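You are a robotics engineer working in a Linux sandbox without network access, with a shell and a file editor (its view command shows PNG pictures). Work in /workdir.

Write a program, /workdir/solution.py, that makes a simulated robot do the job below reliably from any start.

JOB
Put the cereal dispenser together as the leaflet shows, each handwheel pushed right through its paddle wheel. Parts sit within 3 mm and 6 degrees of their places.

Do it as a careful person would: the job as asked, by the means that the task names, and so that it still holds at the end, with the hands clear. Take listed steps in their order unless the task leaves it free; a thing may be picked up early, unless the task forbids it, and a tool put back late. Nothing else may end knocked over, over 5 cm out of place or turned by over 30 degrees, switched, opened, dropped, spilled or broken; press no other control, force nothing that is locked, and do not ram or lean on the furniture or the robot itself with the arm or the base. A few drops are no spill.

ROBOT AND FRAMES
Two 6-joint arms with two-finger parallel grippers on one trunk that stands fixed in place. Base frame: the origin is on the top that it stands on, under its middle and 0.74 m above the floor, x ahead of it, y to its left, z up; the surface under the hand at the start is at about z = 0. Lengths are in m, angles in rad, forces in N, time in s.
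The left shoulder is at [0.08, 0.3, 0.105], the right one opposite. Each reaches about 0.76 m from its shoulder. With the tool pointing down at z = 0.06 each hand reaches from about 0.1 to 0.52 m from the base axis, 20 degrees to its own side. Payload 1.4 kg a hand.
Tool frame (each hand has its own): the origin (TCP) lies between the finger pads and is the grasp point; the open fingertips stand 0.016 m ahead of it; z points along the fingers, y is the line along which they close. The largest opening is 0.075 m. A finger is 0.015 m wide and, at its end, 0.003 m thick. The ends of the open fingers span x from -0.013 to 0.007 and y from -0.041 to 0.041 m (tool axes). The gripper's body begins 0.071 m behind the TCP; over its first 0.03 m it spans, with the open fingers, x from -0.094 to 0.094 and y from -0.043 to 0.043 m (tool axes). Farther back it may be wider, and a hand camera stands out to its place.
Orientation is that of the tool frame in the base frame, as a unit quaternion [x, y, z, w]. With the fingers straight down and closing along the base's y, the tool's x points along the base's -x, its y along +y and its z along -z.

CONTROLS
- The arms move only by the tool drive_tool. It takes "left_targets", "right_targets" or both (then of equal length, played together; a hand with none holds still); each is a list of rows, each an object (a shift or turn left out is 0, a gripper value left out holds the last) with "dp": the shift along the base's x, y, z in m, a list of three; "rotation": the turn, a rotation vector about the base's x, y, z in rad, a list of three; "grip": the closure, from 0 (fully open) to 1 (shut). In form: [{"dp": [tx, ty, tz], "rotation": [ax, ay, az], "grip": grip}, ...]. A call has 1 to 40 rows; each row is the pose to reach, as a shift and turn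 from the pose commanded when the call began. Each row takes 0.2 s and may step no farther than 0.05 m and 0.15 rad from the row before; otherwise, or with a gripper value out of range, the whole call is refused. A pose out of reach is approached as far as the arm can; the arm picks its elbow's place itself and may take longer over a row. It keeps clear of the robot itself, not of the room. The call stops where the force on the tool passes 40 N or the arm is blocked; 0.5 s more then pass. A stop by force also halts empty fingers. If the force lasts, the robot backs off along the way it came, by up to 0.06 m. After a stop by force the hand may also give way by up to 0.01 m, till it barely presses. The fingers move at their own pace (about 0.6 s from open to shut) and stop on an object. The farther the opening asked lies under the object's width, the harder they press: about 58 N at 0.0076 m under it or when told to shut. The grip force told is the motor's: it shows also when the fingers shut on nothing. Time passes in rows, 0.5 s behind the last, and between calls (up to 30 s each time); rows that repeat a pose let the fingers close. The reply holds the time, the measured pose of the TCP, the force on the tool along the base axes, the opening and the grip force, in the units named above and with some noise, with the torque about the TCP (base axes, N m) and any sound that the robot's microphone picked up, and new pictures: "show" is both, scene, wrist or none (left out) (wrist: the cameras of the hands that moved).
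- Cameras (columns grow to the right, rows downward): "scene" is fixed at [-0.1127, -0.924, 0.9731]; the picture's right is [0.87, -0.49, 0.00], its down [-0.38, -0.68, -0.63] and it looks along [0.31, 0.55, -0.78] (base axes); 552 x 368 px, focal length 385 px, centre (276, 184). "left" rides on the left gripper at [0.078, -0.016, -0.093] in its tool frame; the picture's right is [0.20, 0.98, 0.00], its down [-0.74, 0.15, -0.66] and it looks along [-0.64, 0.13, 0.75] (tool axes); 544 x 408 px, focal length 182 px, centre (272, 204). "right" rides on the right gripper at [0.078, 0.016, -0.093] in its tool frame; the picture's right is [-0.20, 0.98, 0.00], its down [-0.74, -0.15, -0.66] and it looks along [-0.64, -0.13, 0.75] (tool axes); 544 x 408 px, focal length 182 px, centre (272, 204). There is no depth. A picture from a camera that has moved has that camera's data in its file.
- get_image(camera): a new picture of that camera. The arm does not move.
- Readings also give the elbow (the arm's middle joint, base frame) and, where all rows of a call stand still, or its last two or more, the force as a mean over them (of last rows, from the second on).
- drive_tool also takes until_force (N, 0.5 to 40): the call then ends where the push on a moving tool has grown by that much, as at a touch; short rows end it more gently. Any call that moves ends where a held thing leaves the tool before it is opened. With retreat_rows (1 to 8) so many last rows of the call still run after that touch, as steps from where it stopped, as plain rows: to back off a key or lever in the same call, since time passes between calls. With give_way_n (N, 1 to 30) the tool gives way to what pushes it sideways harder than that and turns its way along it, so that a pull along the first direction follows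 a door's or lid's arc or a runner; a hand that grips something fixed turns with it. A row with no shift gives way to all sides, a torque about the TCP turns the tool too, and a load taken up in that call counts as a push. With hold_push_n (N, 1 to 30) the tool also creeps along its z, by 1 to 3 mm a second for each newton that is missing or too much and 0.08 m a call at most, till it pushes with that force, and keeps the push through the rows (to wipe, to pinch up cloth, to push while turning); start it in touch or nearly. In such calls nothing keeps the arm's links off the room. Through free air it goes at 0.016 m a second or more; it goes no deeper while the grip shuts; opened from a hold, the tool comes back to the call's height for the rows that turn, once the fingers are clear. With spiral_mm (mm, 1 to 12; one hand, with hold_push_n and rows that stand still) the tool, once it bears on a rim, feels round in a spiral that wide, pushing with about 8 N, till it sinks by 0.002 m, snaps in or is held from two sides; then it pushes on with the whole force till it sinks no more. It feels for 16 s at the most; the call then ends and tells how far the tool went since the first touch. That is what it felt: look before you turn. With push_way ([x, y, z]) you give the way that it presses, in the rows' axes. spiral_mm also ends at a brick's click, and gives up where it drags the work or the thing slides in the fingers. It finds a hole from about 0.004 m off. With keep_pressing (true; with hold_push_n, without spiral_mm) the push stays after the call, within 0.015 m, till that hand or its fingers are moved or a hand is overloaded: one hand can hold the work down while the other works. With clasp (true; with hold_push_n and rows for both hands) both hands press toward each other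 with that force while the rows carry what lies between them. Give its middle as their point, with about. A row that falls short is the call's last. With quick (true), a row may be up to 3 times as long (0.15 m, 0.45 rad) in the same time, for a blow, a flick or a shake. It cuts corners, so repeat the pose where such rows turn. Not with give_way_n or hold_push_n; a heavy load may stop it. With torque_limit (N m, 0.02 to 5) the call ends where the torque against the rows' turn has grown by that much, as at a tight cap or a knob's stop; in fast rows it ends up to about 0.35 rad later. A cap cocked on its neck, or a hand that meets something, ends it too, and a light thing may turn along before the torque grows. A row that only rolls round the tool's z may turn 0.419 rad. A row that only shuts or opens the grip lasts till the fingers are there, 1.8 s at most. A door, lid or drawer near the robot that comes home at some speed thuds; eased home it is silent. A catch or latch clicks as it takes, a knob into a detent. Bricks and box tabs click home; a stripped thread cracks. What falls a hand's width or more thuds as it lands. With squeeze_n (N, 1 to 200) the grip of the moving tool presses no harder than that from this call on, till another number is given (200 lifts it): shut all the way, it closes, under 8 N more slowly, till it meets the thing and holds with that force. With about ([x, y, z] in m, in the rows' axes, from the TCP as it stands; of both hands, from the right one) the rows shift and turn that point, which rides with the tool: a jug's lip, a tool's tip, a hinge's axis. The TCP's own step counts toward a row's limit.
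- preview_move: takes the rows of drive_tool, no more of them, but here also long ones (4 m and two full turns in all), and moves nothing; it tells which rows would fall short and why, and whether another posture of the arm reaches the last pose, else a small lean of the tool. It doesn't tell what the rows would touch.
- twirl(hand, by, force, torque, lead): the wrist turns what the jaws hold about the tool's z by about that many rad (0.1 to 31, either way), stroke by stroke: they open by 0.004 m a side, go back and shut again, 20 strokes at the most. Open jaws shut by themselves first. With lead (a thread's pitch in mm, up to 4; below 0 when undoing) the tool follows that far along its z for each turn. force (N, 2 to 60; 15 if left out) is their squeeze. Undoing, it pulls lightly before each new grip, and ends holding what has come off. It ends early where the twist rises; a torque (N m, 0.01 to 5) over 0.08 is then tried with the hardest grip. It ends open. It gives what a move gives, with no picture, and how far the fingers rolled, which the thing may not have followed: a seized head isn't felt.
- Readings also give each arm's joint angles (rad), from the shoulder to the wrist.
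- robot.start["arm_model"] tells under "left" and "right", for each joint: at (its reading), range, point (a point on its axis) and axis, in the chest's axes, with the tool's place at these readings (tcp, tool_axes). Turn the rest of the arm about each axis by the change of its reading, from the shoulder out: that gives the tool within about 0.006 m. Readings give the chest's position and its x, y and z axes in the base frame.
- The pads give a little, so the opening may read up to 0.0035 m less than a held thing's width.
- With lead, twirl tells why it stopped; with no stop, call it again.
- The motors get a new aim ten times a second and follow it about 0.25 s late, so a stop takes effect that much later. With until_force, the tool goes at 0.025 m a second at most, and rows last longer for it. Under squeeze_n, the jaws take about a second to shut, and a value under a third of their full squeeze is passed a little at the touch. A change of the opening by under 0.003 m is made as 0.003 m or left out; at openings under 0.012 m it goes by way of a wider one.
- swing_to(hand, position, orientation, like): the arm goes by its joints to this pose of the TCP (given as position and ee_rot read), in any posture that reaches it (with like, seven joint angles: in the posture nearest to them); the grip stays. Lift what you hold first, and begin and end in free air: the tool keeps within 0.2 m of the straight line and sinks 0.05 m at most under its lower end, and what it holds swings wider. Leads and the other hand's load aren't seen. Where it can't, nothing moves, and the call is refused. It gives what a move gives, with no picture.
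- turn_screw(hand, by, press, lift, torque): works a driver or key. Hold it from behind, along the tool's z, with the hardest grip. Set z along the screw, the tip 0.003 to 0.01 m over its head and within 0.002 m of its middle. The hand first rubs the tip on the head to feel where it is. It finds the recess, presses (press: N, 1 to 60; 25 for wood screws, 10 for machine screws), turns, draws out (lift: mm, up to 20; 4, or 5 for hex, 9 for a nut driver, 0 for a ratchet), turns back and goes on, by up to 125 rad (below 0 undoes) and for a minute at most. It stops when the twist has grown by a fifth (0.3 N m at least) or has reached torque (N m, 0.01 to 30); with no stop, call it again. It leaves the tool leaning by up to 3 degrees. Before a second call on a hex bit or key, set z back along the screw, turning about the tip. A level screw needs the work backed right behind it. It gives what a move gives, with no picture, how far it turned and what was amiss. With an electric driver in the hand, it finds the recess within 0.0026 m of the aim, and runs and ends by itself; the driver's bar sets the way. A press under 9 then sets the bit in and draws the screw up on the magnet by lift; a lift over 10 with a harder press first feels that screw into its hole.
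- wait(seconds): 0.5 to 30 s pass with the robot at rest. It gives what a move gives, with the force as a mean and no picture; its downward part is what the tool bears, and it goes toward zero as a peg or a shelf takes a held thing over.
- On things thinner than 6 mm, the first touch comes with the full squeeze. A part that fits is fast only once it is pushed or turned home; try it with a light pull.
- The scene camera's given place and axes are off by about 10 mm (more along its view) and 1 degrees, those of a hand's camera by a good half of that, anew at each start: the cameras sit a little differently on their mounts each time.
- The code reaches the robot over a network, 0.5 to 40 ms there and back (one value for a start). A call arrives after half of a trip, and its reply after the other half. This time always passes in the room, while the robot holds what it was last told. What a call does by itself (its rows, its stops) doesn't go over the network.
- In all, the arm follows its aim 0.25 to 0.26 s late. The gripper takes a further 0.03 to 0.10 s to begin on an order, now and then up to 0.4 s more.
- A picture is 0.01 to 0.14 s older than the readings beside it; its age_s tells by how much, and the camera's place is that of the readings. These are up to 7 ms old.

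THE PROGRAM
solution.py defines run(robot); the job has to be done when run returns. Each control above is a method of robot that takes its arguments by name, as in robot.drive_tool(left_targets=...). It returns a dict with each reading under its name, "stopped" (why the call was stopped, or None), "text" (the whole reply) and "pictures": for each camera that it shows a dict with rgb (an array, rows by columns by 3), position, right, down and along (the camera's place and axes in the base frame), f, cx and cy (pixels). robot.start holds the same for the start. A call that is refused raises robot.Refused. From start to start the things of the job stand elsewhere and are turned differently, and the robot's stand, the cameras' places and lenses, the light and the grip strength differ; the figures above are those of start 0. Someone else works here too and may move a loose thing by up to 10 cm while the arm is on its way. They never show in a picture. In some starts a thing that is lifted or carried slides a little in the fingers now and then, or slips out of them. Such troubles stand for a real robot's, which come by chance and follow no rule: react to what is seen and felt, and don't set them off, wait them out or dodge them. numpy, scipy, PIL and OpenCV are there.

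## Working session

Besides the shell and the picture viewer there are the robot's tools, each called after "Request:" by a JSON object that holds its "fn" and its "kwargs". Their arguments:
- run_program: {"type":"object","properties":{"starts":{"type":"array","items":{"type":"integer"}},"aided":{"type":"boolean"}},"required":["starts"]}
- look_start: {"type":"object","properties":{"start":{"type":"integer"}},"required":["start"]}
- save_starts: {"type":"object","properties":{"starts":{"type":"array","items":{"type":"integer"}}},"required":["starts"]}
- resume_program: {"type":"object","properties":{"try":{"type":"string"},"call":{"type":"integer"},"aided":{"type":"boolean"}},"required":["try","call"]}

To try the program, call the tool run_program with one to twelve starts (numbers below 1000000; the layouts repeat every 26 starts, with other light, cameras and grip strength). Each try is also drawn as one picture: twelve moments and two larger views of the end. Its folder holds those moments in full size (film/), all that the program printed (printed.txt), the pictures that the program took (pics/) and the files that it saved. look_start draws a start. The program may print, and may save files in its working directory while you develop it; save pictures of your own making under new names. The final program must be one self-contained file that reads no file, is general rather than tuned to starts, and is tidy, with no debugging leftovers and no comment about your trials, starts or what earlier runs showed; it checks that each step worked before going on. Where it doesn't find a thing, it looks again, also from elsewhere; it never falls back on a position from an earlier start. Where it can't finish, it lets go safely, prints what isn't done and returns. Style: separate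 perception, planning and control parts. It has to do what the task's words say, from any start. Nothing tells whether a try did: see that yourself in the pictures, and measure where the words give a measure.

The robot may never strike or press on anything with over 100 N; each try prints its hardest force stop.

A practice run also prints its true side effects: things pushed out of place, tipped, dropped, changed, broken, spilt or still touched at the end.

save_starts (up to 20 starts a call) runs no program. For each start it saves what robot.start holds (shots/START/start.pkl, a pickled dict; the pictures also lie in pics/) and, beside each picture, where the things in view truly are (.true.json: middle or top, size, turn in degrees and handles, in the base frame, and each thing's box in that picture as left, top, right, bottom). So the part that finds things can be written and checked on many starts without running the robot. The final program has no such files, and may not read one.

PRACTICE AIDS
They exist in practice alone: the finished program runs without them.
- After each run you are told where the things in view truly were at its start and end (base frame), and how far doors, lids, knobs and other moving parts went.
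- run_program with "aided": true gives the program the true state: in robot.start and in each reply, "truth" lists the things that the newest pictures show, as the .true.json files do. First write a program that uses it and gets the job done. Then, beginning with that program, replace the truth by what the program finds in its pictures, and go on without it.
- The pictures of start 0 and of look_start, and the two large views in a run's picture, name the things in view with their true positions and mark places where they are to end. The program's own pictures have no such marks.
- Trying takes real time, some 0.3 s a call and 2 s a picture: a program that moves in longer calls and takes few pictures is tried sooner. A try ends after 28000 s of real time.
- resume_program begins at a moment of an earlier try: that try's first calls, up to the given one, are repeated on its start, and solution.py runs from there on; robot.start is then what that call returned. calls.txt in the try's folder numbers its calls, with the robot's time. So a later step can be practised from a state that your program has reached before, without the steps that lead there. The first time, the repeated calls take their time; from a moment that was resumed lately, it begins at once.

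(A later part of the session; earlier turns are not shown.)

```bash
cd /workdir && cat src/d_parts.py src/e_fit.py
```

```text
# ======================================================================================
# The parts: how they look, lie and may be held
# ======================================================================================

def turns(rotate, count):
    return turned(rotate(np.arange(count) * 2 * np.pi / count))


class Grasp:
    """The tool's pose in a part's axes, with the width gripped and the opening to come in with.

    A grasp that is only planned keeps the full margins; one that has been made needs just a share of them.
    """

    def __init__(self, pose, width, opening, cost=0.0, margins=1.0):
        self.pose, self.width, self.opening, self.cost, self.margins = pose, width, opening, cost, margins

    def release(self):
        return min(self.opening, self.width + 13 * MM)


def pinches(spot, depth, width, opening, leans, best_lean=0, cost=0.0):
    """Grasps that close along the spot's y, with the fingertips that far below it, at each lean."""
    tip = np.array([(6, 0, 16), (-3, 0, 16), (-11, 0, 11), (-29, 0, -11), (-65, 0, -51)])
    found = []
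    for lean in leans:
        rotation = rot_y(-lean * DEG) @ FINGERS_DOWN
        height = -depth - (tip @ rotation.T)[:, 2].min()
        back = -(rotation @ [-1, 0, 16 - min(depth / 2, 8)])[0]
        found.append(Grasp(spot @ at(back, 0, height, rotation), width * MM, opening * MM, cost + ((lean - best_lean) / 40) ** 2))
    return found


class Kind:
    """What alike parts share.

    Lies are the poses in which such a part rests on the table, and marks are spots of a known colour.
    The fingers may come at it slanted sideways by one of the slants; it then tips up as they close.
    """

    def __init__(self, shape, symmetries, lies, grasps, marks=None, slants=(0,)):
        self.shape, self.symmetries, self.lies, self.grasps = shape, symmetries, lies, grasps
        self.slants, self.skin = np.array(slants) * DEG, shape.skin()
        corners = shape.triangles.reshape(-1, 3)
        self.middle = (corners.min(0) + corners.max(0)) / 2
        self.radius = norm(corners - self.middle).max()
        self.marks = marks or [(shape.colour, self.middle)]


ACROSS = turned(rot_z(np.pi / 2))
WINDOW_X, PIN_X, HOLE_Z = 60, 128, 51


def stand_kind():
    s = Shape("steel")
    s.block(139.7, 62.1, 3.7, 16, bevel=2.8)
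    s.keep_clear(140, 62, 0, 20)
    for side in (-1, 1):
        s.block(8.6, 29, 16, 109.4, at(side * PIN_X), caps=(0, 1), unseen=(0,), bevel=0.8)
        s.loft([(circle(4.9, 12), 109.4), (circle(4.9, 12), 130)], at(side * PIN_X), caps=(0, 1), round_sides=True,
               unseen=(0,), bevel=2)
        s.block(89.4, 1.35, 16, 19.8, at(0, side * 43), caps=(0, 1))
        s.block(1.35, 29.4, 16, 19.8, at(side * 103), caps=(0, 1))
        s.block(27.9, 6.3, 5.1, 16.15, at(side * WINDOW_X, -56), colour="green" if side > 0 else "orange")
        s.keep_clear(8.5, 28.5, 18, 110, side * PIN_X)
        s.keep_clear(5, 5, 110, 130, side * PIN_X)
    grasps = [g for side in (-1, 1) for turn in turns(rot_z, 2)
              for g in pinches(at(side * PIN_X, 0, 109.5) @ ACROSS @ turn, 35, 17.2, 45, range(-30, 51, 10))]
    marks = [("orange", np.array([-WINDOW_X, -56, 16]) * MM), ("green", np.array([WINDOW_X, -56, 16]) * MM)]
    return Kind(s, turns(rot_z, 1), [at()], grasps, marks)


def tray_kind():
    s = Shape("black")
    outer, inner = square(100, 39.9, 7.1), square(97.6, 37.5, 4.7)
    s.loft([(outer, 0), (outer, 20), (inner, 20), (inner, 2.5)], round_sides=True, soft=(0, 1, 2), unseen=(3,), bevel=(7.5, 1.1, 1.1, 0))
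    s.keep_clear(100, 40, 0, 2.5)
    s.keep_walls_clear(100, 40, 2.5, 20)
    grasps = [g for turn in turns(rot_z, 2) for x in (0, -15, 15, -45, 45)
              for g in pinches(at(x, 38.8, 20) @ turn, 14, 2.5, 30, range(-40, 41, 10), 0, (x / 30) ** 2)]
    grasps += [g for turn in turns(rot_z, 2)
               for g in pinches(at(98.5, 0, 20) @ ACROSS @ turn, 14, 2.5, 30, range(-30, 41, 10), 0, 1.5)]
    return Kind(s, turns(rot_z, 2), [at()], grasps, slants=(0, -8, 8, -16, 16))


def bridge_kind():
    s = Shape("black")
    edge = [(-140, -22), (-96, -22), (-96, -36), (-24, -36), (-24, -18), (24, -18), (24, -36), (96, -36), (96, -22), (140, -22)]
    outline = np.array(edge + [(-x, -y) for x, y in edge])
    s.loft([(outline, -5.8), (outline, 5.8)], solid=False)
    for facing in (-1, 1):
        s.plate(24, 18, 6 * facing, facing=facing)
        for side in (-1, 1):
            s.plate(22, 22, 6 * facing, at(side * 118), facing)
            s.mark(circle(5.5, 12), at(side * PIN_X, 0, 6 * facing, rot_x((1 - facing) * np.pi / 2)))
            for bar in (-1, 1):
                s.plate(36, 6.9, 6 * facing, at(side * WINDOW_X, bar * 29.1), facing)
                s.plate(6.9, 22.2, 6 * facing, at(side * WINDOW_X + bar * 29.1), facing)
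    for side in (-1, 1):
        s.loft([(square(22.2, 22.2), 5.8), (square(22.2, 22.2), -5.8)], at(side * WINDOW_X), caps=(1, -1), solid=False)
        s.keep_clear(36, 36, -6, 6, side * WINDOW_X)
        s.keep_clear(22, 22, -6, 6, side * 118)
    s.keep_clear(24, 18, -6, 6)
    symmetries = np.concatenate([turns(rot_z, 2), turns(rot_z, 2) @ turned(rot_x(np.pi))])
    return Kind(s, symmetries, [at(z=6)], pinches(at(z=6), 10.5, 36, 58, range(-30, 31, 10), -10),
                slants=(0, -6, 6, -12, 12))


def chute_kind():
    s = Shape("white")
    outer, inner, spout, bore = square(29, 29, 3.7), square(25.9, 25.9, 0.5), square(20.4, 20.4, 1), square(17.5, 17.5, 0.5)
    s.loft([(spout, 0), (spout, 16), (outer, 16), (outer, 66), (inner, 66), (inner, 26), (bore, 16), (bore, 0)],
           caps=(0, 0), round_sides=True, unseen=(1, 5, 6))
    for side in (-1, 1):
        s.mark(circle(4.5, 12), at(0, side * 29, HOLE_Z, rot_x(-side * np.pi / 2)))
    s.keep_walls_clear(29, 29, 16, 66)
    s.keep_clear(21, 21, 0, 16)
    grasps = [g for turn in turns(rot_z, 4)[:2] for g in pinches(at(z=66) @ turn, 22, 58, 75, range(-30, 41, 10), 5)]
    return Kind(s, turns(rot_z, 2), [at()], grasps)


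def paddle_kind():
    s = Shape("red")
    s.loft([(circle(7.3, 12), -25.3), (circle(7.3, 12), 25.3)], ALONG_Y, round_sides=True)
    for turn in turns(rot_z, 6):
        s.block(6.75, 1.1, -19.25, 19.25, ALONG_Y @ turn @ at(14.05))
    for side in (-1, 1):
        s.mark(circle(4.4, 12), at(0, side * 25.3, 0, rot_x(-side * np.pi / 2)))
    s.keep_clear(12, 25, -19, 19)
    s.keep_clear(21, 19, -3, 3)
    symmetries = np.concatenate([turns(rot_y, 6), turns(rot_y, 6) @ turned(rot_z(np.pi))])
    return Kind(s, symmetries, [at(z=18.7)], pinches(at(z=18.5) @ ACROSS, 11, 22.7, 40, range(-20, 31, 10), 0))


def handwheel_kind(colour):
    s = Shape(colour)
    s.loft([(circle(17), -42.3), (circle(17), -21.4)], ALONG_Y, round_sides=True, bevel=2.6)
    s.loft([(circle(7, 12), -21.4), (circle(7, 12), -18.7)], ALONG_Y, caps=(0, 1), round_sides=True, unseen=(0,))
    s.loft([(circle(4.07, 12), -18.7), (circle(4.07, 12), 39), (circle(2.7, 12), 42.5)], ALONG_Y, caps=(0, 1),
           round_sides=True, soft=(1, 2), colour="white")
    s.keep_clear(15, 11, -15, 15, 0, -32)
    s.keep_clear(4, 32, -4, 4, 0, 10.5)
    grasps = [g for turn in turns(rot_z, 2)
              for g in pinches(at(0, -34, 5) @ ACROSS @ turn, 11, 34.4, 56, range(-30, 51, 10), 0)]
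    return Kind(s, turns(rot_y, 24), [at(z=17)], grasps, [(colour, np.array([0, -32, 0]) * MM)])


def hopper_kind():
    s = Shape("haze", clear=True)
    s.loft([(square(half, half), z) for half, z in ((25.5, 0), (25.5, 11.8), (47.5, 39.5), (47.5, 130), (44.6, 130))], caps=(0, 0))
    s.keep_walls_clear(47.5, 47.5, 30, 130)
    s.keep_clear(28, 28, 0, 30)
    grasps = [g for turn in turns(rot_z, 2) for g in pinches(at(0, 46, 130) @ turn, 24, 2, 30, range(-50, 51, 10), 20)]
    return Kind(s, turns(rot_z, 4), [at()], grasps)


def lid_kind(colour):
    s = Shape(colour)
    plug = square(43.7, 43.7, 3.4)
    s.loft([(plug, 0), (plug, 8.4)], round_sides=True, unseen=(1,), bevel=(1.8, 0))
    s.block(48.3, 48.3, 8.4, 11.1, bevel=0.3)
    s.loft([(circle(9.2), 11.1), (circle(9.5), 23.5), (circle(11.8), 28.2), (circle(11.8), 32)], caps=(0, 1), round_sides=True,
           soft=(1, 2), bevel=(0, 0, 0, 0.8))
    s.keep_clear(48.5, 48.5, 0, 10)
    s.keep_clear(9, 9, 10, 32)
    grasps = [g for turn in turns(rot_z, 24)[:6] for g in pinches(at(z=32) @ turn, 17, 22, 48, range(-50, 51, 10), 20)]
    return Kind(s, turns(rot_z, 4), [at()], grasps, [(colour, np.array([0, 0, 11]) * MM)])


def finger_shape(hand, opening):
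    """The fingers as their camera sees them; the carriage and the body only hide."""
    s, half = Shape("finger"), opening / MM / 2
    for side in (-1, 1):
        root = -67 if side == -SIDES[hand] else -61.5
        rings = [(np.array([(6, 0.3), (6, thick), (6 - wide, thick), (6 - wide, hollow)]) + [0, half], z)
                 for z, wide, thick, hollow in ((root, 85, 23.3, 3.2), (-50.5, 71, 23.8, 3.2), (-10.6, 35.4, 7.3, 0.8),
                                                (11, 16.7, 3.3, 0), (16, 8.9, 2.4, -0.2))]
        s.loft([((ring * [1, side])[::side], z) for ring, z in rings], round_sides=True, soft=(4,), unseen=(0, 1, 2, 3))
    count = len(s.edges)
    s.block(8, 20, -80, -60.5, at(-2, -SIDES[hand] * (half - 17)))
    s.block(20, 14, -80, -60, at(-70, SIDES[hand] * (half + 10)))
    s.block(47, 49, -100, -70, at(-44))
    s.edges, s.outline_only = s.edges[:count], s.outline_only[:count]
    return s


# ======================================================================================
# Perception: pictures and the fitting of shapes to their edges
# ======================================================================================

class View:
    """A picture with its lens, how well each pixel matches each of the parts' colours, and its edges."""

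    MARGIN = 64

    def __init__(self, picture):
        self.rgb = np.asarray(picture["rgb"], np.float32)
        self.f, self.centre = picture["f"], np.array([picture["cx"], picture["cy"]]) - 0.5
        self.size = np.array(self.rgb.shape[1::-1])
        axes = np.c_[picture["right"], picture["down"], picture["along"]]
        self.told_pose = frame(picture["position"], Rotation.from_matrix(axes).as_matrix())
        self.image = cv2.GaussianBlur(self.rgb, (0, 0), 0.6)
        self.logs = np.log(cv2.GaussianBlur(self.rgb, (0, 0), 0.9) + 8)
        self.colours = self.match_colours()
        self.cover_with(np.full(self.rgb.shape[:2], 9.0, np.float32))

    def cover_with(self, depths):
        """Takes the depth of the robot in each pixel; its own gripper is at zero."""
        self.cover, self.free = depths, (depths > 0).astype(np.float32)
        self.fields = {}

    def match_colours(self):
        r, g, b = cv2.split(self.logs)
        blue, light = b - r, (r + g + b) / 3
        top = ((blue > 0.15) & (blue < 0.65) & (g > r) & (g < b + 0.03) & (light > 4.2))[::3, ::3]
        top_blue, top_light = (float(np.median(m[::3, ::3][top])) for m in (blue, light)) if top.sum() > 300 else (0.35, 4.9)
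        vivid = ramp(r - np.minimum(g, b), 0.45, 0.75)
        yellowish = ramp((g - b) / np.maximum(r - b, 0.1), 0.2, 0.4)
        neutral = ramp(blue / top_blue, 0.75, 0.45) * ramp(np.maximum(r, g) - b, 0.4, 0.25)
        grey = ramp(np.maximum(np.maximum(r, g), b) - np.minimum(np.minimum(r, g), b), 0.5, 0.35)
        return {"red": vivid * (1 - yellowish),
                "orange": np.maximum(ramp(r - b, 0.7, 1.0), ramp(r - g, 0.24, 0.36) * ramp(r - b, 0.4, 0.55)) * yellowish,
                "green": ramp(g - np.maximum(r, b), 0.15, 0.35),
                "black": ramp(light - top_light, -0.45, -0.75) * grey,
                "finger": ramp(light - top_light, 0.0, -0.5) * grey,
                "white": neutral * ramp(light - top_light, -0.75, -0.35),
                "steel": neutral,
                "haze": ramp(blue / top_blue, 0.95, 0.7) * ramp(light - top_light, -0.6, -0.3) * grey}

    def field(self, colour):
        """A padded, blurred map of edge directions (as doubled angles) and of the slope of a colour."""
        if "edges" not in self.fields:
            dx, dy = (cv2.Sobel(self.logs, cv2.CV_32F, *d, scale=0.125) for d in ((1, 0), (0, 1)))
            xx, xy, yy = (cv2.transform(m, np.ones((1, 3))) for m in (dx * dx, dx * dy, dy * dy))
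            self.fields["edges"] = [m / (xx + yy + 2.5e-4) * self.free for m in (xx - yy, 2 * xy)]
        if colour not in self.fields:
            slopes = [cv2.Sobel(self.colours[colour], cv2.CV_32F, *d, scale=-0.6) * self.free for d in ((1, 0), (0, 1))]
            stack = cv2.GaussianBlur(cv2.merge(self.fields["edges"] + slopes), (0, 0), 1.4)
            self.fields[colour] = cv2.copyMakeBorder(stack, *[self.MARGIN] * 4, cv2.BORDER_CONSTANT)
        return self.fields[colour]

    def pixels(self, points):
        return self.f * points[..., :2] / np.maximum(points[..., 2:], 1e-3) + self.centre

    def rays(self, pixels):
        slopes = (np.asarray(pixels, float) - self.centre) / self.f
        return np.concatenate([slopes, np.ones_like(slopes[..., :1])], -1)

    @staticmethod
    def sample(image, pixels):
        grid = pixels.astype(np.float32).reshape(len(pixels), -1, 2)
        values = cv2.remap(image, grid, None, cv2.INTER_LINEAR, borderMode=cv2.BORDER_REPLICATE)
        return values if pixels.ndim == 3 else values[:, 0]

    def shows(self, points):
        pixels = self.pixels(points)
        inside = (points[:, 2] > 0.02) & np.all((pixels > 2) & (pixels < self.size - 3), axis=1)
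        columns, rows = np.round(pixels[inside]).astype(int).T
        inside[inside] = points[inside, 2] < self.cover[rows, columns]
        return inside

    def paint(self, image, triangles, value):
        """Fills triangles that are given in the camera's axes."""
        for corners in self.pixels(triangles[triangles[..., 2].min(1) > 0.01]):
            cv2.fillConvexPoly(image, np.round(corners).astype(np.int32), value)


class Screen:
    """Tells which points, in the camera's axes, lie behind a shape."""

    def __init__(self, shape, pose):
        corners = carry(pose, shape.triangles)
        crossed = np.cross(corners[:, [1, 2, 0]], corners[:, [2, 0, 1]])
        volume = np.einsum("ij,ij->i", crossed[:, 0], corners[:, 0])
        facing = volume < -1e-12
        self.weights = (crossed[facing] / volume[facing, None, None]).transpose(1, 2, 0).astype(np.float32)
        self.middle = corners.reshape(-1, 3).mean(0)
        self.radius = norm(corners.reshape(-1, 3) - self.middle).max()

    def hides(self, points, slack=0.7 * MM):
        hidden, distance = np.zeros(len(points), bool), norm(points)
        near = (points @ self.middle / distance) ** 2 > self.middle @ self.middle - self.radius ** 2
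        if near.any() and self.weights.size:
            a, b, c = (points[near] * (1 - slack / distance[near, None])).astype(np.float32) @ self.weights
            hidden[near] = np.any((np.minimum(np.minimum(a, b), c) >= 0) & (a + b + c > 1), axis=1)
        return hidden


class Contour:
    """Points along the edges of a shape that the camera should see, with the edges found near them."""

    SPACING = 3.0

    def __init__(self, view, shape, pose, screens, most=260):
        self.view, self.shape = view, shape
        a, b = carry(pose, shape.edges[:, 0]), carry(pose, shape.edges[:, 1])
        left, right = (shape.edges[:, k] @ pose[:3, :3].T for k in (2, 3))
        facing = np.stack([np.sum(n * (a + b), 1) for n in (left, right)])
        outline = facing.prod(0) < 0
        wanted = (outline | ((facing.min(0) < 0) & ~shape.outline_only)) & (np.maximum(a[:, 2], b[:, 2]) > 0.02)
        ends = [np.clip(view.pixels(p), -150, view.size + 150) for p in (a, b)]
        length = norm(ends[0] - ends[1]) * wanted
        spacing = max(self.SPACING, length.sum() / (2.5 * most))
        steps = np.where(length > 0.25 * spacing, np.maximum(np.round(length / spacing), 1), 0).astype(int)
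        edge = np.repeat(np.arange(len(a)), steps)
        share = (np.arange(len(edge)) - np.repeat(np.cumsum(steps) - steps, steps) + 0.5) / steps[edge]
        points = a[edge] + share[:, None] * (b - a)[edge]
        own = Screen(shape, pose)
        unhidden = ~own.hides(points)
        keep = unhidden & view.shows(points)
        plane = np.cross(a, b)
        plane *= np.where(np.sum(plane * (left + right), 1) < 0, -1, 1)[:, None]
        normals = unit(plane[edge, :2])
        both = left + right
        crest = unit(np.where(outline[:, None], plane, both))
        bevels = shape.bevels[:len(a)]
        rounding = bevels[:, None] * (crest - both / np.maximum(1 + np.sum(left * right, 1), 0.3)[:, None])
        step_out = np.c_[normals, np.zeros(len(edge))] * points[:, 2:] / view.f
        for screen in screens:
            keep[keep] = ~(screen.hides(points[keep]) | screen.hides((points + 2 * step_out)[keep], 3 * MM))
        self.share_seen = keep.sum() / max(unhidden.sum(), 1)
        self.edge, self.points, self.normals = edge[keep], (points + rounding[edge])[keep], normals[keep]
        self.outline, self.share = outline[self.edge], share[keep]
        self.outer = self.outline & ~own.hides((points + 1.5 * step_out)[keep] * 50)
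        vague = (bevels * ~outline)[self.edge] * view.f / self.points[:, 2]
        self.length = np.minimum(length / np.maximum(steps, 1) / self.SPACING, 1.5)[self.edge] / (1 + (vague / 2) ** 2)
        self.pixels = view.pixels(self.points)

    def slopes(self, normals=None):
        """How far each point moves across its edge, in pixels, for a twist in the camera's axes."""
        normals, depth = self.normals if normals is None else normals, self.points[:, 2:]
        along = np.c_[normals, -np.sum(normals * self.points[:, :2], 1) / depth[:, 0]] * self.view.f / depth
        return np.c_[along, np.cross(self.points, along)]

    def likeness(self, shifts):
        """A rough measure of how well the contour suits the picture at each of these shifts."""
        rows = slice(None, None, max(1, len(self.points) // 80))
        field, (nx, ny) = self.view.field(self.shape.colour), self.normals[rows].T
        spots = np.round(self.pixels[rows]).astype(int) + self.view.MARGIN
        index = (spots @ [1, field.shape[1]])[:, None] + shifts @ [1, field.shape[1]]
        wanted = np.c_[nx * nx - ny * ny, 2 * nx * ny, self.normals[rows] * self.outer[rows, None]]
        total = (field.reshape(-1, 4)[index] @ wanted[:, :, None].astype(np.float32))[..., 0].mean(0)
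        return total * self.length.sum()

    def search(self, reach, most=4):
        """Finds the picture's edges near each point, and how well each suits the shape."""
        view, count = self.view, len(self.points)
        offsets = np.arange(-reach - 1.5, reach + 1.6, 0.5)
        grid = self.pixels[:, None] + offsets[:, None] * self.normals[:, None]
        tangent = self.normals[:, None, ::-1] * [1, -1]
        profile = sum(view.sample(view.image, grid + k * tangent) for k in (-1, 0, 1)) / 3
        order = np.arange(count)
        together = (self.edge[:, None] == self.edge) & (np.abs(order[:, None] - order) <= (4 if self.shape.clear else 1))
        pooled = together.sum(1)
        profile = ((together / pooled[:, None]).astype(np.float32) @ profile.reshape(count, -1)).reshape(profile.shape)
        change, third = profile[:, 2:] - profile[:, :-2], np.full(3, 1 / 3, np.float32)
        strength = np.sqrt(np.maximum(2 * change ** 2 @ third - (change @ third) ** 2, 0))
        floor = (0.9 + 0.006 * profile[:, 2:-2] @ third) * (0.4 + 1.3 / np.sqrt(pooled))[:, None]
        mid, before, after = strength[:, 1:-1], strength[:, :-2], strength[:, 2:]
        ratio = mid / floor
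        merit = np.where((mid > before) & (mid >= after), ramp(ratio, 0.6, 1.2) * ratio / (ratio + 1.5), 0)
        place = offsets[2:-2] + 0.25 * (before - after) / np.minimum(before - 2 * mid + after, -1e-6)
        spots, out = grid[:, 2:-2], 1.6 * self.normals[:, None]
        merit *= view.sample(view.free, spots + out) * view.sample(view.free, spots - out)
        colours = np.array(self.shape.edge_colours)[self.edge]
        for colour in set(colours) & set(view.colours):
            rows = colours == colour
            inner, outer = (view.sample(view.colours[colour], (spots + k * out)[rows]) for k in (-1, 1))
            border = self.outer if colour == self.shape.colour else self.outline
            suits = np.where(border[rows, None], inner * (1 - 0.7 * outer), 0.6 * np.maximum(inner, outer))
            least = {"steel": 0.35, "black": 0.3, "haze": 0.7}.get(colour, 0.1)
            merit[rows] *= least + (1 - least) * suits
        best = np.argsort(-merit, 1)[:, :most]
        self.offsets, self.merits = np.take_along_axis(place, best, 1), np.take_along_axis(merit, best, 1)

    def found(self):
        """For each point, the merit of the edge that lies right on it."""
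        return np.max(self.merits * np.exp(-0.5 * (self.offsets / 0.9) ** 2), 1)


def shift_grid(reach, most=12):
    steps = np.unique(np.round(np.linspace(-reach, reach, 2 * int(min(reach / 1.5, most)) + 1))).astype(int)
    return np.stack(np.meshgrid(steps, steps), -1).reshape(-1, 2)


class Fit:
    """Brings a shape's edges onto the picture's.

    The shape is expected at a pose in the camera's axes, and off it by a twist with the covariance
    doubt. That twist is root @ unknowns, the unknowns being standard normal beforehand.
    """

    def __init__(self, view, shape, expected, doubt, screens, aligned=False):
        self.view, self.shape, self.expected, self.screens = view, shape, expected, screens
        self.root = np.linalg.cholesky(doubt)
        self.unknowns, self.information, self.scatter = np.zeros(6), np.eye(6), np.eye(6)
        self.support = self.size = self.evidence = 0.0
        if self.trace():
            self.slide(aligned)
        if self.trace() and self.blur() > 1.2:
            self.explore()
        for reach, widths in ((4, (1.5, 1.0)), (3, (0.8, 0.6, 0.6))):
            if self.trace():
                self.search(reach)
                self.unknowns = self.climb(self.unknowns[None], widths)[0][0]
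        if self.trace():
            self.contour.search(2, 2)
            self.size = self.contour.length.sum()
            self.support = self.contour.found() @ self.contour.length / self.size
            self.evidence = self.size * (self.support - 0.15) - 0.5 * self.unknowns @ self.unknowns

    def likelihood(self):
        """What the picture alone tells of the twist, as an information matrix and vector."""
        back = np.linalg.inv(self.root)
        return back.T @ (self.information - np.eye(6)) @ back, back.T @ self.information @ self.unknowns

    def trace(self):
        self.pose = nudged(self.expected, self.root @ self.unknowns)
        self.contour = Contour(self.view, self.shape, self.pose, self.screens)
        self.twists = adjoint(self.pose) @ self.root
        self.slopes = self.contour.slopes() @ self.twists
        return len(self.slopes) > 5

    def blur(self):
        """How far, in pixels, the edges may still be from where they are traced."""
        return np.percentile(norm(self.slopes @ self.scatter), 80)

    def search(self, reach):
        self.contour.search(reach)
        self.targets = self.contour.offsets + (self.slopes @ self.unknowns)[:, None]

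    def slide(self, aligned):
        """Where the whole contour may lie far off, first finds the shift that suits it."""
        count = len(self.slopes)
        drift = np.array([self.contour.slopes(np.tile(n, (count, 1))).mean(0) for n in np.eye(2)]) @ self.twists
        covariance = drift @ drift.T + 4 * np.eye(2)
        reach = min(3 * np.sqrt(np.linalg.eigvalsh(covariance)[-1]), self.view.MARGIN - 1)
        if reach > 13:
            shifts, weights = shift_grid(3 if aligned else reach, 22), np.linalg.inv(covariance)
            best = shifts[np.argmax(self.contour.likeness(shifts) - 0.5 * np.sum(shifts @ weights * shifts, 1))]
            self.unknowns = drift.T @ weights @ best
            self.scatter = np.linalg.cholesky(np.eye(6) - drift.T @ weights @ drift)

    def weigh(self, tries, width, rows=slice(None)):
        misses = self.targets[rows] - (tries @ self.slopes[rows].T)[..., None]
        return self.contour.merits[rows] * np.exp(-0.5 * (misses / width) ** 2)

    def climb(self, tries, widths):
        for width in widths:
            weights = self.weigh(tries, width)
            weight = weights.max(2) * self.contour.length / max(width, 1.0) ** 2
            targets = self.targets[np.arange(len(self.targets)), weights.argmax(2)]
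            weighted = self.slopes.T * weight[:, None]
            information = weighted @ self.slopes + np.eye(6)
            tries = np.linalg.solve(information, weighted @ targets[..., None])[..., 0]
        self.information = information[0]
        return tries, self.weigh(tries, widths[-1]).max(2) @ self.contour.length - 0.5 * np.sum(tries ** 2, 1)

    def explore(self, draws=500, kept=12):
        blur = self.blur()
        self.search(int(np.clip(2.8 * blur, 4, 30)))
        tries = self.unknowns + np.random.default_rng(0).normal(size=(draws, 6)) @ self.scatter.T
        tries[0] = self.unknowns
        width, rows = float(np.clip(blur / 2.5, 1.2, 4)), slice(None, None, max(1, len(self.slopes) // 70))
        scores = self.weigh(tries, width, rows).max(2) @ self.contour.length[rows]
        scores[0] = np.inf
        tries, scores = self.climb(tries[np.argsort(-scores)[:kept]], np.geomspace(width, 0.8, 6))
        self.unknowns = tries[np.argmax(scores)]
```

```bash
cd /workdir && cat src/f_world.py src/g_sight.py
```

```text
# ======================================================================================
# Perception: what is believed about the arms, the cameras and the parts (a Kalman filter)
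# ======================================================================================

class Belief:
    """The joint covariance of the errors of everything that is estimated."""

    def __init__(self):
        self.covariance, self.members = np.zeros((0, 0)), []

    def enrol(self, member, deviations):
        start = len(self.covariance)
        self.covariance = np.pad(self.covariance, (0, len(deviations)))
        self.members.append(member)
        slots = slice(start, len(self.covariance))
        self.covariance[slots, slots] = np.diag(deviations ** 2)
        return slots

    def change(self, slots, mapping, added):
        self.covariance[slots] = mapping @ self.covariance[slots]
        self.covariance[:, slots] = self.covariance[:, slots] @ mapping.T
        self.covariance[slots, slots] += added

    def doubt(self, twists, floor):
        return twists @ self.covariance @ twists.T + np.diag(floor ** 2)

    def learn(self, twists, fit, floor):
        weights, pull = fit.likelihood()
        gain = self.covariance @ twists.T @ np.linalg.inv(np.eye(6) + weights @ self.doubt(twists, floor))
        self.covariance -= gain @ weights @ twists @ self.covariance
        self.covariance = (self.covariance + self.covariance.T) / 2
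        change = gain @ pull
        for member in self.members:
            member.correct(change[member.slots])


class Node:
    """A pose that is estimated relative to its parent, or to the robot's base if it has none."""

    def __init__(self, belief, parent, local, deviations):
        self.belief, self.parent, self.local = belief, parent, local
        self.slots = belief.enrol(self, deviations)

    def pose(self):
        return self.local if self.parent is None else self.parent.pose() @ self.local

    def twists(self):
        """The twist of this pose, in its own axes, for each of the belief's errors."""
        if self.parent is None:
            out = np.zeros((6, len(self.belief.covariance)))
        else:
            out = adjoint(inverse(self.local)) @ self.parent.twists()
        out[:, self.slots] += np.eye(6)
        return out

    def correct(self, change):
        self.local = nudged(self.local, change)

    def looseness(self, deviations):
        """The covariance of a doubt given in the parent's axes; what a tool holds turns about the fingers."""
        back = inverse(self.local)
        root = adjoint(back if isinstance(self.parent, Tool) else turned(back[:3, :3])) * deviations
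        return root @ root.T

    def loosen(self, deviations, kept=1.0):
        self.belief.change(self.slots, kept * np.eye(6), self.looseness(deviations))

    def put(self, parent, local, deviations):
        self.parent, self.local = parent, local
        self.loosen(deviations, kept=0.0)


class Tool:
    """Where a tool truly is: its joints read wrong by a fixed part and by one that changes with posture."""

    FIXED = np.array([1.5, 1.5, 1.5, 1.8, 1.8, 2.5]) * DEG
    CHANGING = np.array([0.2, 0.3, 0.3, 0.35, 0.35, 0.35]) * DEG

    def __init__(self, belief, hand, q, opening):
        self.belief, self.hand, self.q, self.opening = belief, hand, q, opening
        self.errors = np.zeros(12)
        self.slots = belief.enrol(self, np.r_[self.FIXED, self.CHANGING])

    def misreading(self):
        return self.errors[:6] + self.errors[6:]

    def joints(self):
        return self.q + self.misreading()

    def pose(self):
        return tool_pose(self.hand, self.joints())

    def spare(self, q):
        """The joints' room in a true posture; their stops go by the readings."""
        return joint_room(q - self.misreading())

    def twists(self):
        out = np.zeros((6, len(self.belief.covariance)))
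        out[:, self.slots] = np.tile(jacobian(self.hand, self.joints(), self.pose()), 2)
        return out

    def correct(self, change):
        self.errors += change

    def moved(self, q, opening):
        kept = np.exp(-min(0.02, 4 * norm(q - self.q)) - norm(q - self.q) / 1.2)
        self.errors[6:] *= kept
        changing = slice(self.slots.start + 6, self.slots.stop)
        self.belief.change(changing, kept * np.eye(6), np.diag(self.CHANGING ** 2 * (1 - kept ** 2)))
        self.q, self.opening = q, opening


class Part(Node):
    """A part of the dispenser. Its parent is the tool that holds it or the part that it sits on."""

    def __init__(self, belief, name, kind):
        super().__init__(belief, None, at(), np.zeros(6))
        self.name, self.kind, self.known = name, kind, False
        self.misses = self.sightings = self.credit = self.holes_seen = self.times_moved = 0
        self.grasp, self.fallen = None, False

    def held(self):
        return isinstance(self.parent, Tool)

    def middle(self):
        return carry(self.pose(), self.kind.middle)

    def lay(self, pose, shift, turn):
        """Believes the part to lie on the table, within that many millimetres and degrees."""
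        self.put(None, pose, spread((shift, shift, 0.3), (0.3, 0.3, turn)))
        self.known, self.misses = True, 0

    def unseat(self):
        """Believes the part to hang loosely where it is."""
        self.put(None, self.pose(), spread(2, 2))

    def lose(self):
        """Believes the part to have fallen from where it was."""
        self.put(None, self.pose(), spread(50, 30))
        self.known, self.fallen = False, True

    def relabel(self, pose, wanted):
        """Takes that one of its alike orientations which brings the pose nearest to the wanted one."""
        self.turn_axes(self.kind.symmetries[np.argmin(angle_between(pose @ self.kind.symmetries, wanted))])

    def turn_axes(self, turn):
        self.local = self.local @ turn
        self.belief.change(self.slots, adjoint(inverse(turn)), 0.0)

    def overlaps(self, other):
        points = carry(inverse(other.pose()) @ self.pose(), self.kind.skin)
        low, high = other.kind.skin.min(0) + 4 * MM, other.kind.skin.max(0) - 4 * MM
        return np.mean(np.all((points > low - [0, 0, 0.01]) & (points < high), 1)) > 0.12


def joints_read(reply, hand):
    """The posture as the motors read it; the tool's pose tells it more steadily than the joints' angles."""
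    return joints_for(hand, frame(reply[hand + "_position"], Rotation.from_quat(reply[hand + "_ee_rot"]).as_matrix()))


SPARE_HOPPERS = 2


class World:
    """Everything that is believed. At first it has room for more hoppers than there are, as they are easily mistaken."""

    def __init__(self, start):
        self.belief = Belief()
        self.tools = {hand: Tool(self.belief, hand, joints_read(start, hand), start[hand + "_finger_gap"]) for hand in SIDES}
        self.cameras = {"scene": Node(self.belief, None, View(start["pictures"]["scene"]).told_pose, spread((9, 9, 15), 1.0))}
        for hand, tool in self.tools.items():
            mount = inverse(tool.pose()) @ View(start["pictures"][hand]).told_pose
            self.cameras[hand] = Node(self.belief, tool, mount, spread((4.5, 4.5, 7), 0.55))
        chute, paddle, hopper = chute_kind(), paddle_kind(), hopper_kind()
        kinds = [("stand", stand_kind()), ("tray", tray_kind()), ("bridge", bridge_kind())]
        for colour in ("orange", "green"):
            kinds += [("chute", chute), ("paddle wheel", paddle), ("hopper", hopper),
                      (colour + " handwheel", handwheel_kind(colour)), (colour + " lid", lid_kind(colour))]
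        self.parts = [Part(self.belief, name, kind) for name, kind in kinds + SPARE_HOPPERS * [("hopper", hopper)]]
        self.rests, self.setbacks = [], []

    def note(self, reply):
        for hand, tool in self.tools.items():
            tool.moved(joints_read(reply, hand), reply[hand + "_finger_gap"])

    def named(self, name):
        return [part for part in self.parts if part.name == name]

    def known(self):
        return [part for part in self.parts if part.known]

    def held(self):
        return [part for part in self.parts if part.held()]

    def best_hoppers(self):
        return sorted(self.named("hopper"), key=lambda part: -part.credit * part.known)[:2]

    def drop_spares(self):
        self.parts = [part for part in self.parts if part.name != "hopper" or part in self.best_hoppers()]

    def missing(self):
        """The parts whose places are not known for sure."""
        parts = [part for part in self.parts if part.name != "hopper"] + self.best_hoppers()
        return [part for part in parts if not part.known or part.misses and part.parent is None or part.sightings < 1 + part.kind.shape.clear]

    def layout(self):
        return {part: part.pose() for part in self.known() if not part.held()}


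# ======================================================================================
# Perception: following and finding the parts in a picture
# ======================================================================================

TABLE_LOW, TABLE_HIGH = np.array([-0.06, -0.95]), np.array([0.6, 0.47])
LEAFLET_X, LEAFLET_Y = 0.47, -0.25
FIT_FLOOR, FINGER_FLOOR = spread(0.2, 0.12), spread(0.5, 1.0)
STRAYS = {"held": [spread((3, 0.5, 3), (1.5, 5, 1.5)), spread((7, 1, 7), (4, 14, 4))],
          "lying": [spread((3, 3, 0.3), (0.3, 0.3, 3)), spread((10, 10, 0.3), (0.3, 0.3, 10))],
          "seated": [spread(2, 3), spread(6, 8)]}
ENOUGH_SUPPORT = {"haze": 0.3, "steel": 0.33}


def open_table(spots):
    """Whether places on the table are clear of the robot's trunk and of where the leaflet stands."""
    behind = (spots[..., 0] > LEAFLET_X) & (spots[..., 1] > LEAFLET_Y)
    return np.all((spots > TABLE_LOW) & (spots < TABLE_HIGH), -1) & (norm(spots) > 0.07) & ~behind


def convincing(fit, strictness=1.0):
    enough = ENOUGH_SUPPORT.get(fit.shape.colour, 0.33) * strictness
    return fit.size >= 14 and fit.support >= enough


class Sight:
    """One picture, from the scene camera or a hand's."""

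    def __init__(self, world, name, picture):
        self.world, self.name, self.view, self.camera = world, name, View(picture), world.cameras[name]
        self.tool = world.tools.get(name)
        self.fits = {}

    def seen(self, pose):
        return inverse(self.camera.pose()) @ pose

    def calibrate_mount(self):
        """Learns from the fingers' outline how the camera sits on its gripper; it is least sure along its view."""
        believed, fingers = self.camera.local, finger_shape(self.name, self.tool.opening)
        held = [Screen(part.kind.shape, self.seen(part.pose())) for part in self.world.known() if part.parent is self.tool]
        deviation = np.sqrt(np.diag(self.world.belief.covariance)[self.camera.slots][2])
        tries = []
        for depth in (0, -1.8, 1.8) if deviation > 3 * MM else (0,):
            self.camera.local = believed @ frame(depth * deviation * UP)
            twists = self.tool.twists() - adjoint(self.camera.local) @ self.camera.twists()
            doubt = self.world.belief.doubt(twists, FINGER_FLOOR)
            tries.append((Fit(self.view, fingers, inverse(self.camera.local), doubt, held), self.camera.local, twists))
        fit, local, twists = max(tries, key=lambda entry: entry[0].evidence)
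        self.camera.local = local if convincing(fit, 1.3) else believed
        if convincing(fit, 1.3):
            self.world.belief.learn(twists, fit, FINGER_FLOOR)
        return fit

    def mask_robot(self, cell=4):
        view, balls = self.view, []
        for hand, tool in self.world.tools.items():
            centres, radii = arm_balls(hand, tool.joints(), tool.opening)
            balls += list(np.c_[centres, radii + 9 * MM][-len(LINK_RADII) if hand == self.name else 0:])
            balls += [np.r_[arm_chain(hand, tool.joints())[0][1], 0.075], np.r_[arm_root(hand) - 0.06 * UP, 0.055]]
        centres, radii = carry(self.seen(at()), np.array(balls)[:, :3]), np.array(balls)[:, 3]
        rays = unit(view.rays(np.mgrid[0:view.size[0]:cell, 0:view.size[1]:cell].T + cell / 2)).astype(np.float32)
        along = rays @ centres.T.astype(np.float32)
        touched = (along > 0) & (along ** 2 > norm(centres) ** 2 - radii ** 2) & (norm(centres) > 1.05 * radii)
        depths = np.where(touched, along * rays[..., 2:], 9.0).min(-1).astype(np.float32)
        depths = cv2.resize(depths, view.size, interpolation=cv2.INTER_NEAREST)
        if self.tool:
            gripper = np.zeros(depths.shape, np.uint8)
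            view.paint(gripper, carry(inverse(self.camera.local), finger_shape(self.name, self.tool.opening).triangles), 1)
            depths[cv2.dilate(gripper, np.ones((3, 3), np.uint8)) > 0] = 0
        view.cover_with(depths)

    def in_view(self, part):
        """Roughly how many pixels across the part looks, or 0 if it is out of the picture."""
        middle = carry(self.seen(part.pose()), part.kind.middle)
        slack = np.arcsin(min(part.kind.radius / norm(middle), 1))
        inside = np.all(np.arctan2(np.abs(middle[:2]), middle[2]) < np.arctan(self.view.size / 2 / self.view.f) + slack)
        return 2 * self.view.f * slack * inside

    def screens(self, part):
        mine = carry(self.seen(part.pose()), part.kind.middle)
        found = []
        for other in self.world.known():
            pose = self.seen(other.pose())
            middle = carry(pose, other.kind.middle)
            gap = norm(unit(middle) - unit(mine)) - other.kind.radius / norm(middle) - part.kind.radius / norm(mine)
            if other is not part and gap < 0.1 and not (part.kind.shape.clear and other.kind is part.kind and other.parent is None):
                found.append(Screen(other.kind.shape, pose))
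        return found

    def errors(self, part):
        """The twist of a part against the camera for each of the belief's errors."""
        return part.twists() - adjoint(inverse(self.seen(part.pose()))) @ self.camera.twists()

    def fit(self, part, stray=np.zeros(6), aligned=False):
        doubt = self.world.belief.doubt(self.errors(part), FIT_FLOOR) + part.looseness(stray)
        return Fit(self.view, part.kind.shape, self.seen(part.pose()), doubt, self.screens(part), aligned)

    def learn(self, part, fit):
        self.world.belief.learn(self.errors(part), fit, FIT_FLOOR)
        self.fits[part], part.misses = fit, 0
        part.sightings += 1
        part.credit += fit.evidence
        if part.name == "chute" and part.parent is None:
            self.check_holes(part)

    def check_holes(self, chute):
        """A chute looks alike from all four sides but for the holes in two of its walls."""
        pose = self.seen(chute.pose())
        screens = [Screen(chute.kind.shape, pose)] + self.screens(chute)
        for k, turn in enumerate(turns(rot_z, 4)):
            for face in (25.8, 29.1):
                spots = carry(pose @ turn, np.array([(x, face, HOLE_Z) for x in (0, -10, 10)]) * MM)
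                pixels = self.view.pixels(np.r_[spots, carry(pose @ turn, np.array([(0, face, HOLE_Z + 10)]) * MM)])
                area = abs(np.linalg.det(pixels[2:] - pixels[0]))
                if area > 25 and self.view.shows(spots).all() and not any(screen.hides(spots).any() for screen in screens):
                    shades = self.view.sample(self.view.logs, pixels[:3])
                    contrast = min(norm(shades[0] - shades[1]), norm(shades[0] - shades[2]))
                    chute.holes_seen += (-1) ** k * (ramp(contrast, 0.04, 0.2) - 0.4) * min(area / 100, 2)
        if chute.holes_seen < 0:
            chute.turn_axes(ACROSS)
            chute.holes_seen *= -1

    def follow(self, part, watched):
        """Corrects the belief by where the part shows. A watched one, or one that fits badly, may have moved."""
        fit = self.fit(part)
        plain = fit.size > 40 and fit.contour.share_seen > 0.45
        if watched or (plain and not convincing(fit, 1.15)):
            for stray in STRAYS["held" if part.held() else "lying" if part.parent is None else "seated"]:
                moved = self.fit(part, stray)
                if convincing(moved, 1.15) and moved.size > 30 and moved.evidence > max(fit.evidence, 0) * 1.12 + 3:
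                    part.loosen(stray)
                    fit = self.fit(part)
        if convincing(fit):
            self.learn(part, fit)
        elif plain:
            part.misses += 1
            part.credit -= 0.2 * fit.size
        return fit

    def unexplained(self, colour, part):
        """The pixels of this colour that belong to neither the robot nor another known part."""
        taken = (self.view.cover < 0.25).astype(np.uint8)
        for other in self.world.known():
            if other is not part and other in self.fits and (other.kind is part.kind or not other.kind.shape.clear):
                self.view.paint(taken, carry(self.seen(other.pose()), other.kind.shape.triangles), 1)
        taken = cv2.dilate(taken, np.ones((5, 5), np.uint8))
        return (self.view.colours[colour] > 0.5) & (taken == 0) & (self.view.cover > 8)

    def on_table(self, pixels, height):
        pose = self.camera.pose()
        rays = self.view.rays(pixels) @ pose[:3, :3].T
        return pose[:3, 3] + rays * ((height - pose[2, 3]) / np.minimum(rays[..., 2:], -1e-3))

    def seeds(self, part, colour, height):
        """Places at that height over the table where a patch of the colour shows."""
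        mask = self.unexplained(colour, part)
        spots = self.on_table(np.c_[columns, rows], height)[:, :2]
        mask[rows, columns] = open_table(spots)
        scale = lambda spot: self.view.f / carry(self.seen(at()), spot)[..., 2].clip(0.05)
        if colour == "haze":
            grid = np.mgrid[0.08:0.57:0.045, -0.8:0.35:0.045, height:1:9].reshape(3, -1).T
            grid = grid[self.view.shows(carry(self.seen(at()), grid)) & (scale(grid) > 270) & open_table(grid[:, :2])]
            pixels = self.view.pixels(carry(self.seen(at()), grid))
            if not len(grid):
                return []
            filled = self.view.sample(cv2.blur(mask.astype(np.float32), (21, 21)), pixels)
            return [grid[k] for k in np.argsort(-filled)[:24] if filled[k] > 0.25]
        _, _, stats, centres = cv2.connectedComponentsWithStats(mask.astype(np.uint8))
        spots = self.on_table(centres[1:], height)
        areas = stats[1:, cv2.CC_STAT_AREA] / scale(spots) ** 2
        fitting = (areas > 1e-4) & (areas < 6 * part.kind.radius ** 2) & (stats[1:, cv2.CC_STAT_AREA] > 15)
        return [spots[k] for k in np.argsort(-areas) if fitting[k]][:6]

    def guesses(self, part, lies):
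        """Poses in which the part might lie by the patches of its colour, the likeliest first."""
        kind, ranked = part.kind, []
        step = np.clip(0.012 / kind.radius, 6 * DEG, 20 * DEG)
        for lie in lies:
            spun = lie @ kind.symmetries @ inverse(lie)
            period = 2 * np.pi / np.sum(spun[:, 2, 2] > 0.999)
            for colour, mark in kind.marks:
                mark = carry(lie, mark)
                for seed in self.seeds(part, colour, mark[2]):
                    distance = carry(self.seen(at()), seed)[2]
                    shifts = shift_grid(np.clip(self.view.f * min(0.5 * kind.radius, 0.03) / distance, 5, 40), 9)
                    best = (0.0, None)
                    for yaw in np.arange(0, period - 1e-6, step):
                        pose = frame(seed - rot_z(yaw) @ mark, rot_z(yaw)) @ lie
                        contour = Contour(self.view, kind.shape, self.seen(pose), [], 50)
                        if contour.share_seen > 0.3 and len(contour.points) > 10:
                            scores = contour.likeness(shifts) / np.sqrt(contour.length.sum())
                            if scores.max() > best[0]:
                                pixel = self.view.pixels(carry(self.seen(at()), seed)) + shifts[scores.argmax()]
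                                best = (scores.max(), shifted(pose, self.on_table(pixel, mark[2]) - seed))
                    if best[1] is not None:
                        ranked.append(best)
        return [pose for _, pose in sorted(ranked, key=lambda guess: -guess[0])]

    def find(self, part, lies):
        """Looks all over the picture for a part that is not where it was believed to be."""
        best, before = None, (part.parent, part.local, part.known, part.misses, self.world.belief.covariance.copy())
        others = [other for other in self.world.known() if other is not part and not other.held() and not other.misses]
        for guess in self.guesses(part, lies)[:2 + len(lies)]:
            part.lay(guess, 8, 6)
            if not any(part.overlaps(other) or other.overlaps(part) for other in others):
                fit = self.fit(part, aligned=True)
                likely = convincing(fit, 1.2) and fit.contour.share_seen > 0.3
                if likely and open_table((self.camera.pose() @ fit.pose)[:2, 3]) and (best is None or fit.evidence > best[0].evidence):
                    best = (fit, guess)
        part.parent, part.local, part.known, part.misses, self.world.belief.covariance = before
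        if best:
            part.lay(best[1], 100, 30)
            part.sightings = part.credit = part.holes_seen = 0
            self.learn(part, best[0])
        return best is not None


class Eyes:
    """Takes pictures and keeps the belief about the parts up to date."""

    def __init__(self, robot, world):
        self.robot, self.world, self.views = robot, world, {}

    def would_show(self, hand, tool, parts):
        """How much of each of these parts' edges a hand's camera would see from a tool pose."""
        mount = self.world.cameras[hand].local
        poses = {part: inverse(mount) @ (part.local if part.parent is self.world.tools[hand] else inverse(tool) @ part.pose())
                 for part in self.world.known() if part.parent or part in parts}
        screens = {part: Screen(part.kind.shape, pose) for part, pose in poses.items()}
        return np.array([Contour(self.views[hand], part.kind.shape, poses[part],
                                 [screens[other] for other in screens if other is not part], 40).length.sum() for part in parts])

    def look(self, camera, watched=()):
        return self.study(camera, self.robot.get_image(camera=camera)["pictures"][camera], watched)

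    def study(self, camera, picture, watched=()):
        sight = Sight(self.world, camera, picture)
        if sight.tool:
            sight.calibrate_mount()
        sight.mask_robot()
        self.views[camera] = sight.view
        faint = lambda part: part.kind.shape.colour in ENOUGH_SUPPORT
        for part in sorted(self.world.known(), key=lambda part: (part in watched, faint(part), -sight.in_view(part))):
            if sight.in_view(part) > 15 and (sight.tool or not part.kind.shape.clear):
                sight.follow(part, part in watched)
        absent = set()
        for part in sorted(self.world.parts, key=lambda part: (faint(part), not part.known)):
            if any(other.parent is part for other in sight.fits):
                part.misses = 0
            astray = part.known and part.misses and part.parent is None and part not in sight.fits
            if (astray or not part.known) and (sight.tool or not part.kind.shape.clear):
                if part.kind in absent or not sight.find(part, part.kind.lies if part.fallen else part.kind.lies[:1]):
                    absent.add(part.kind)
                    part.known &= part.misses < 2
        return sight
```

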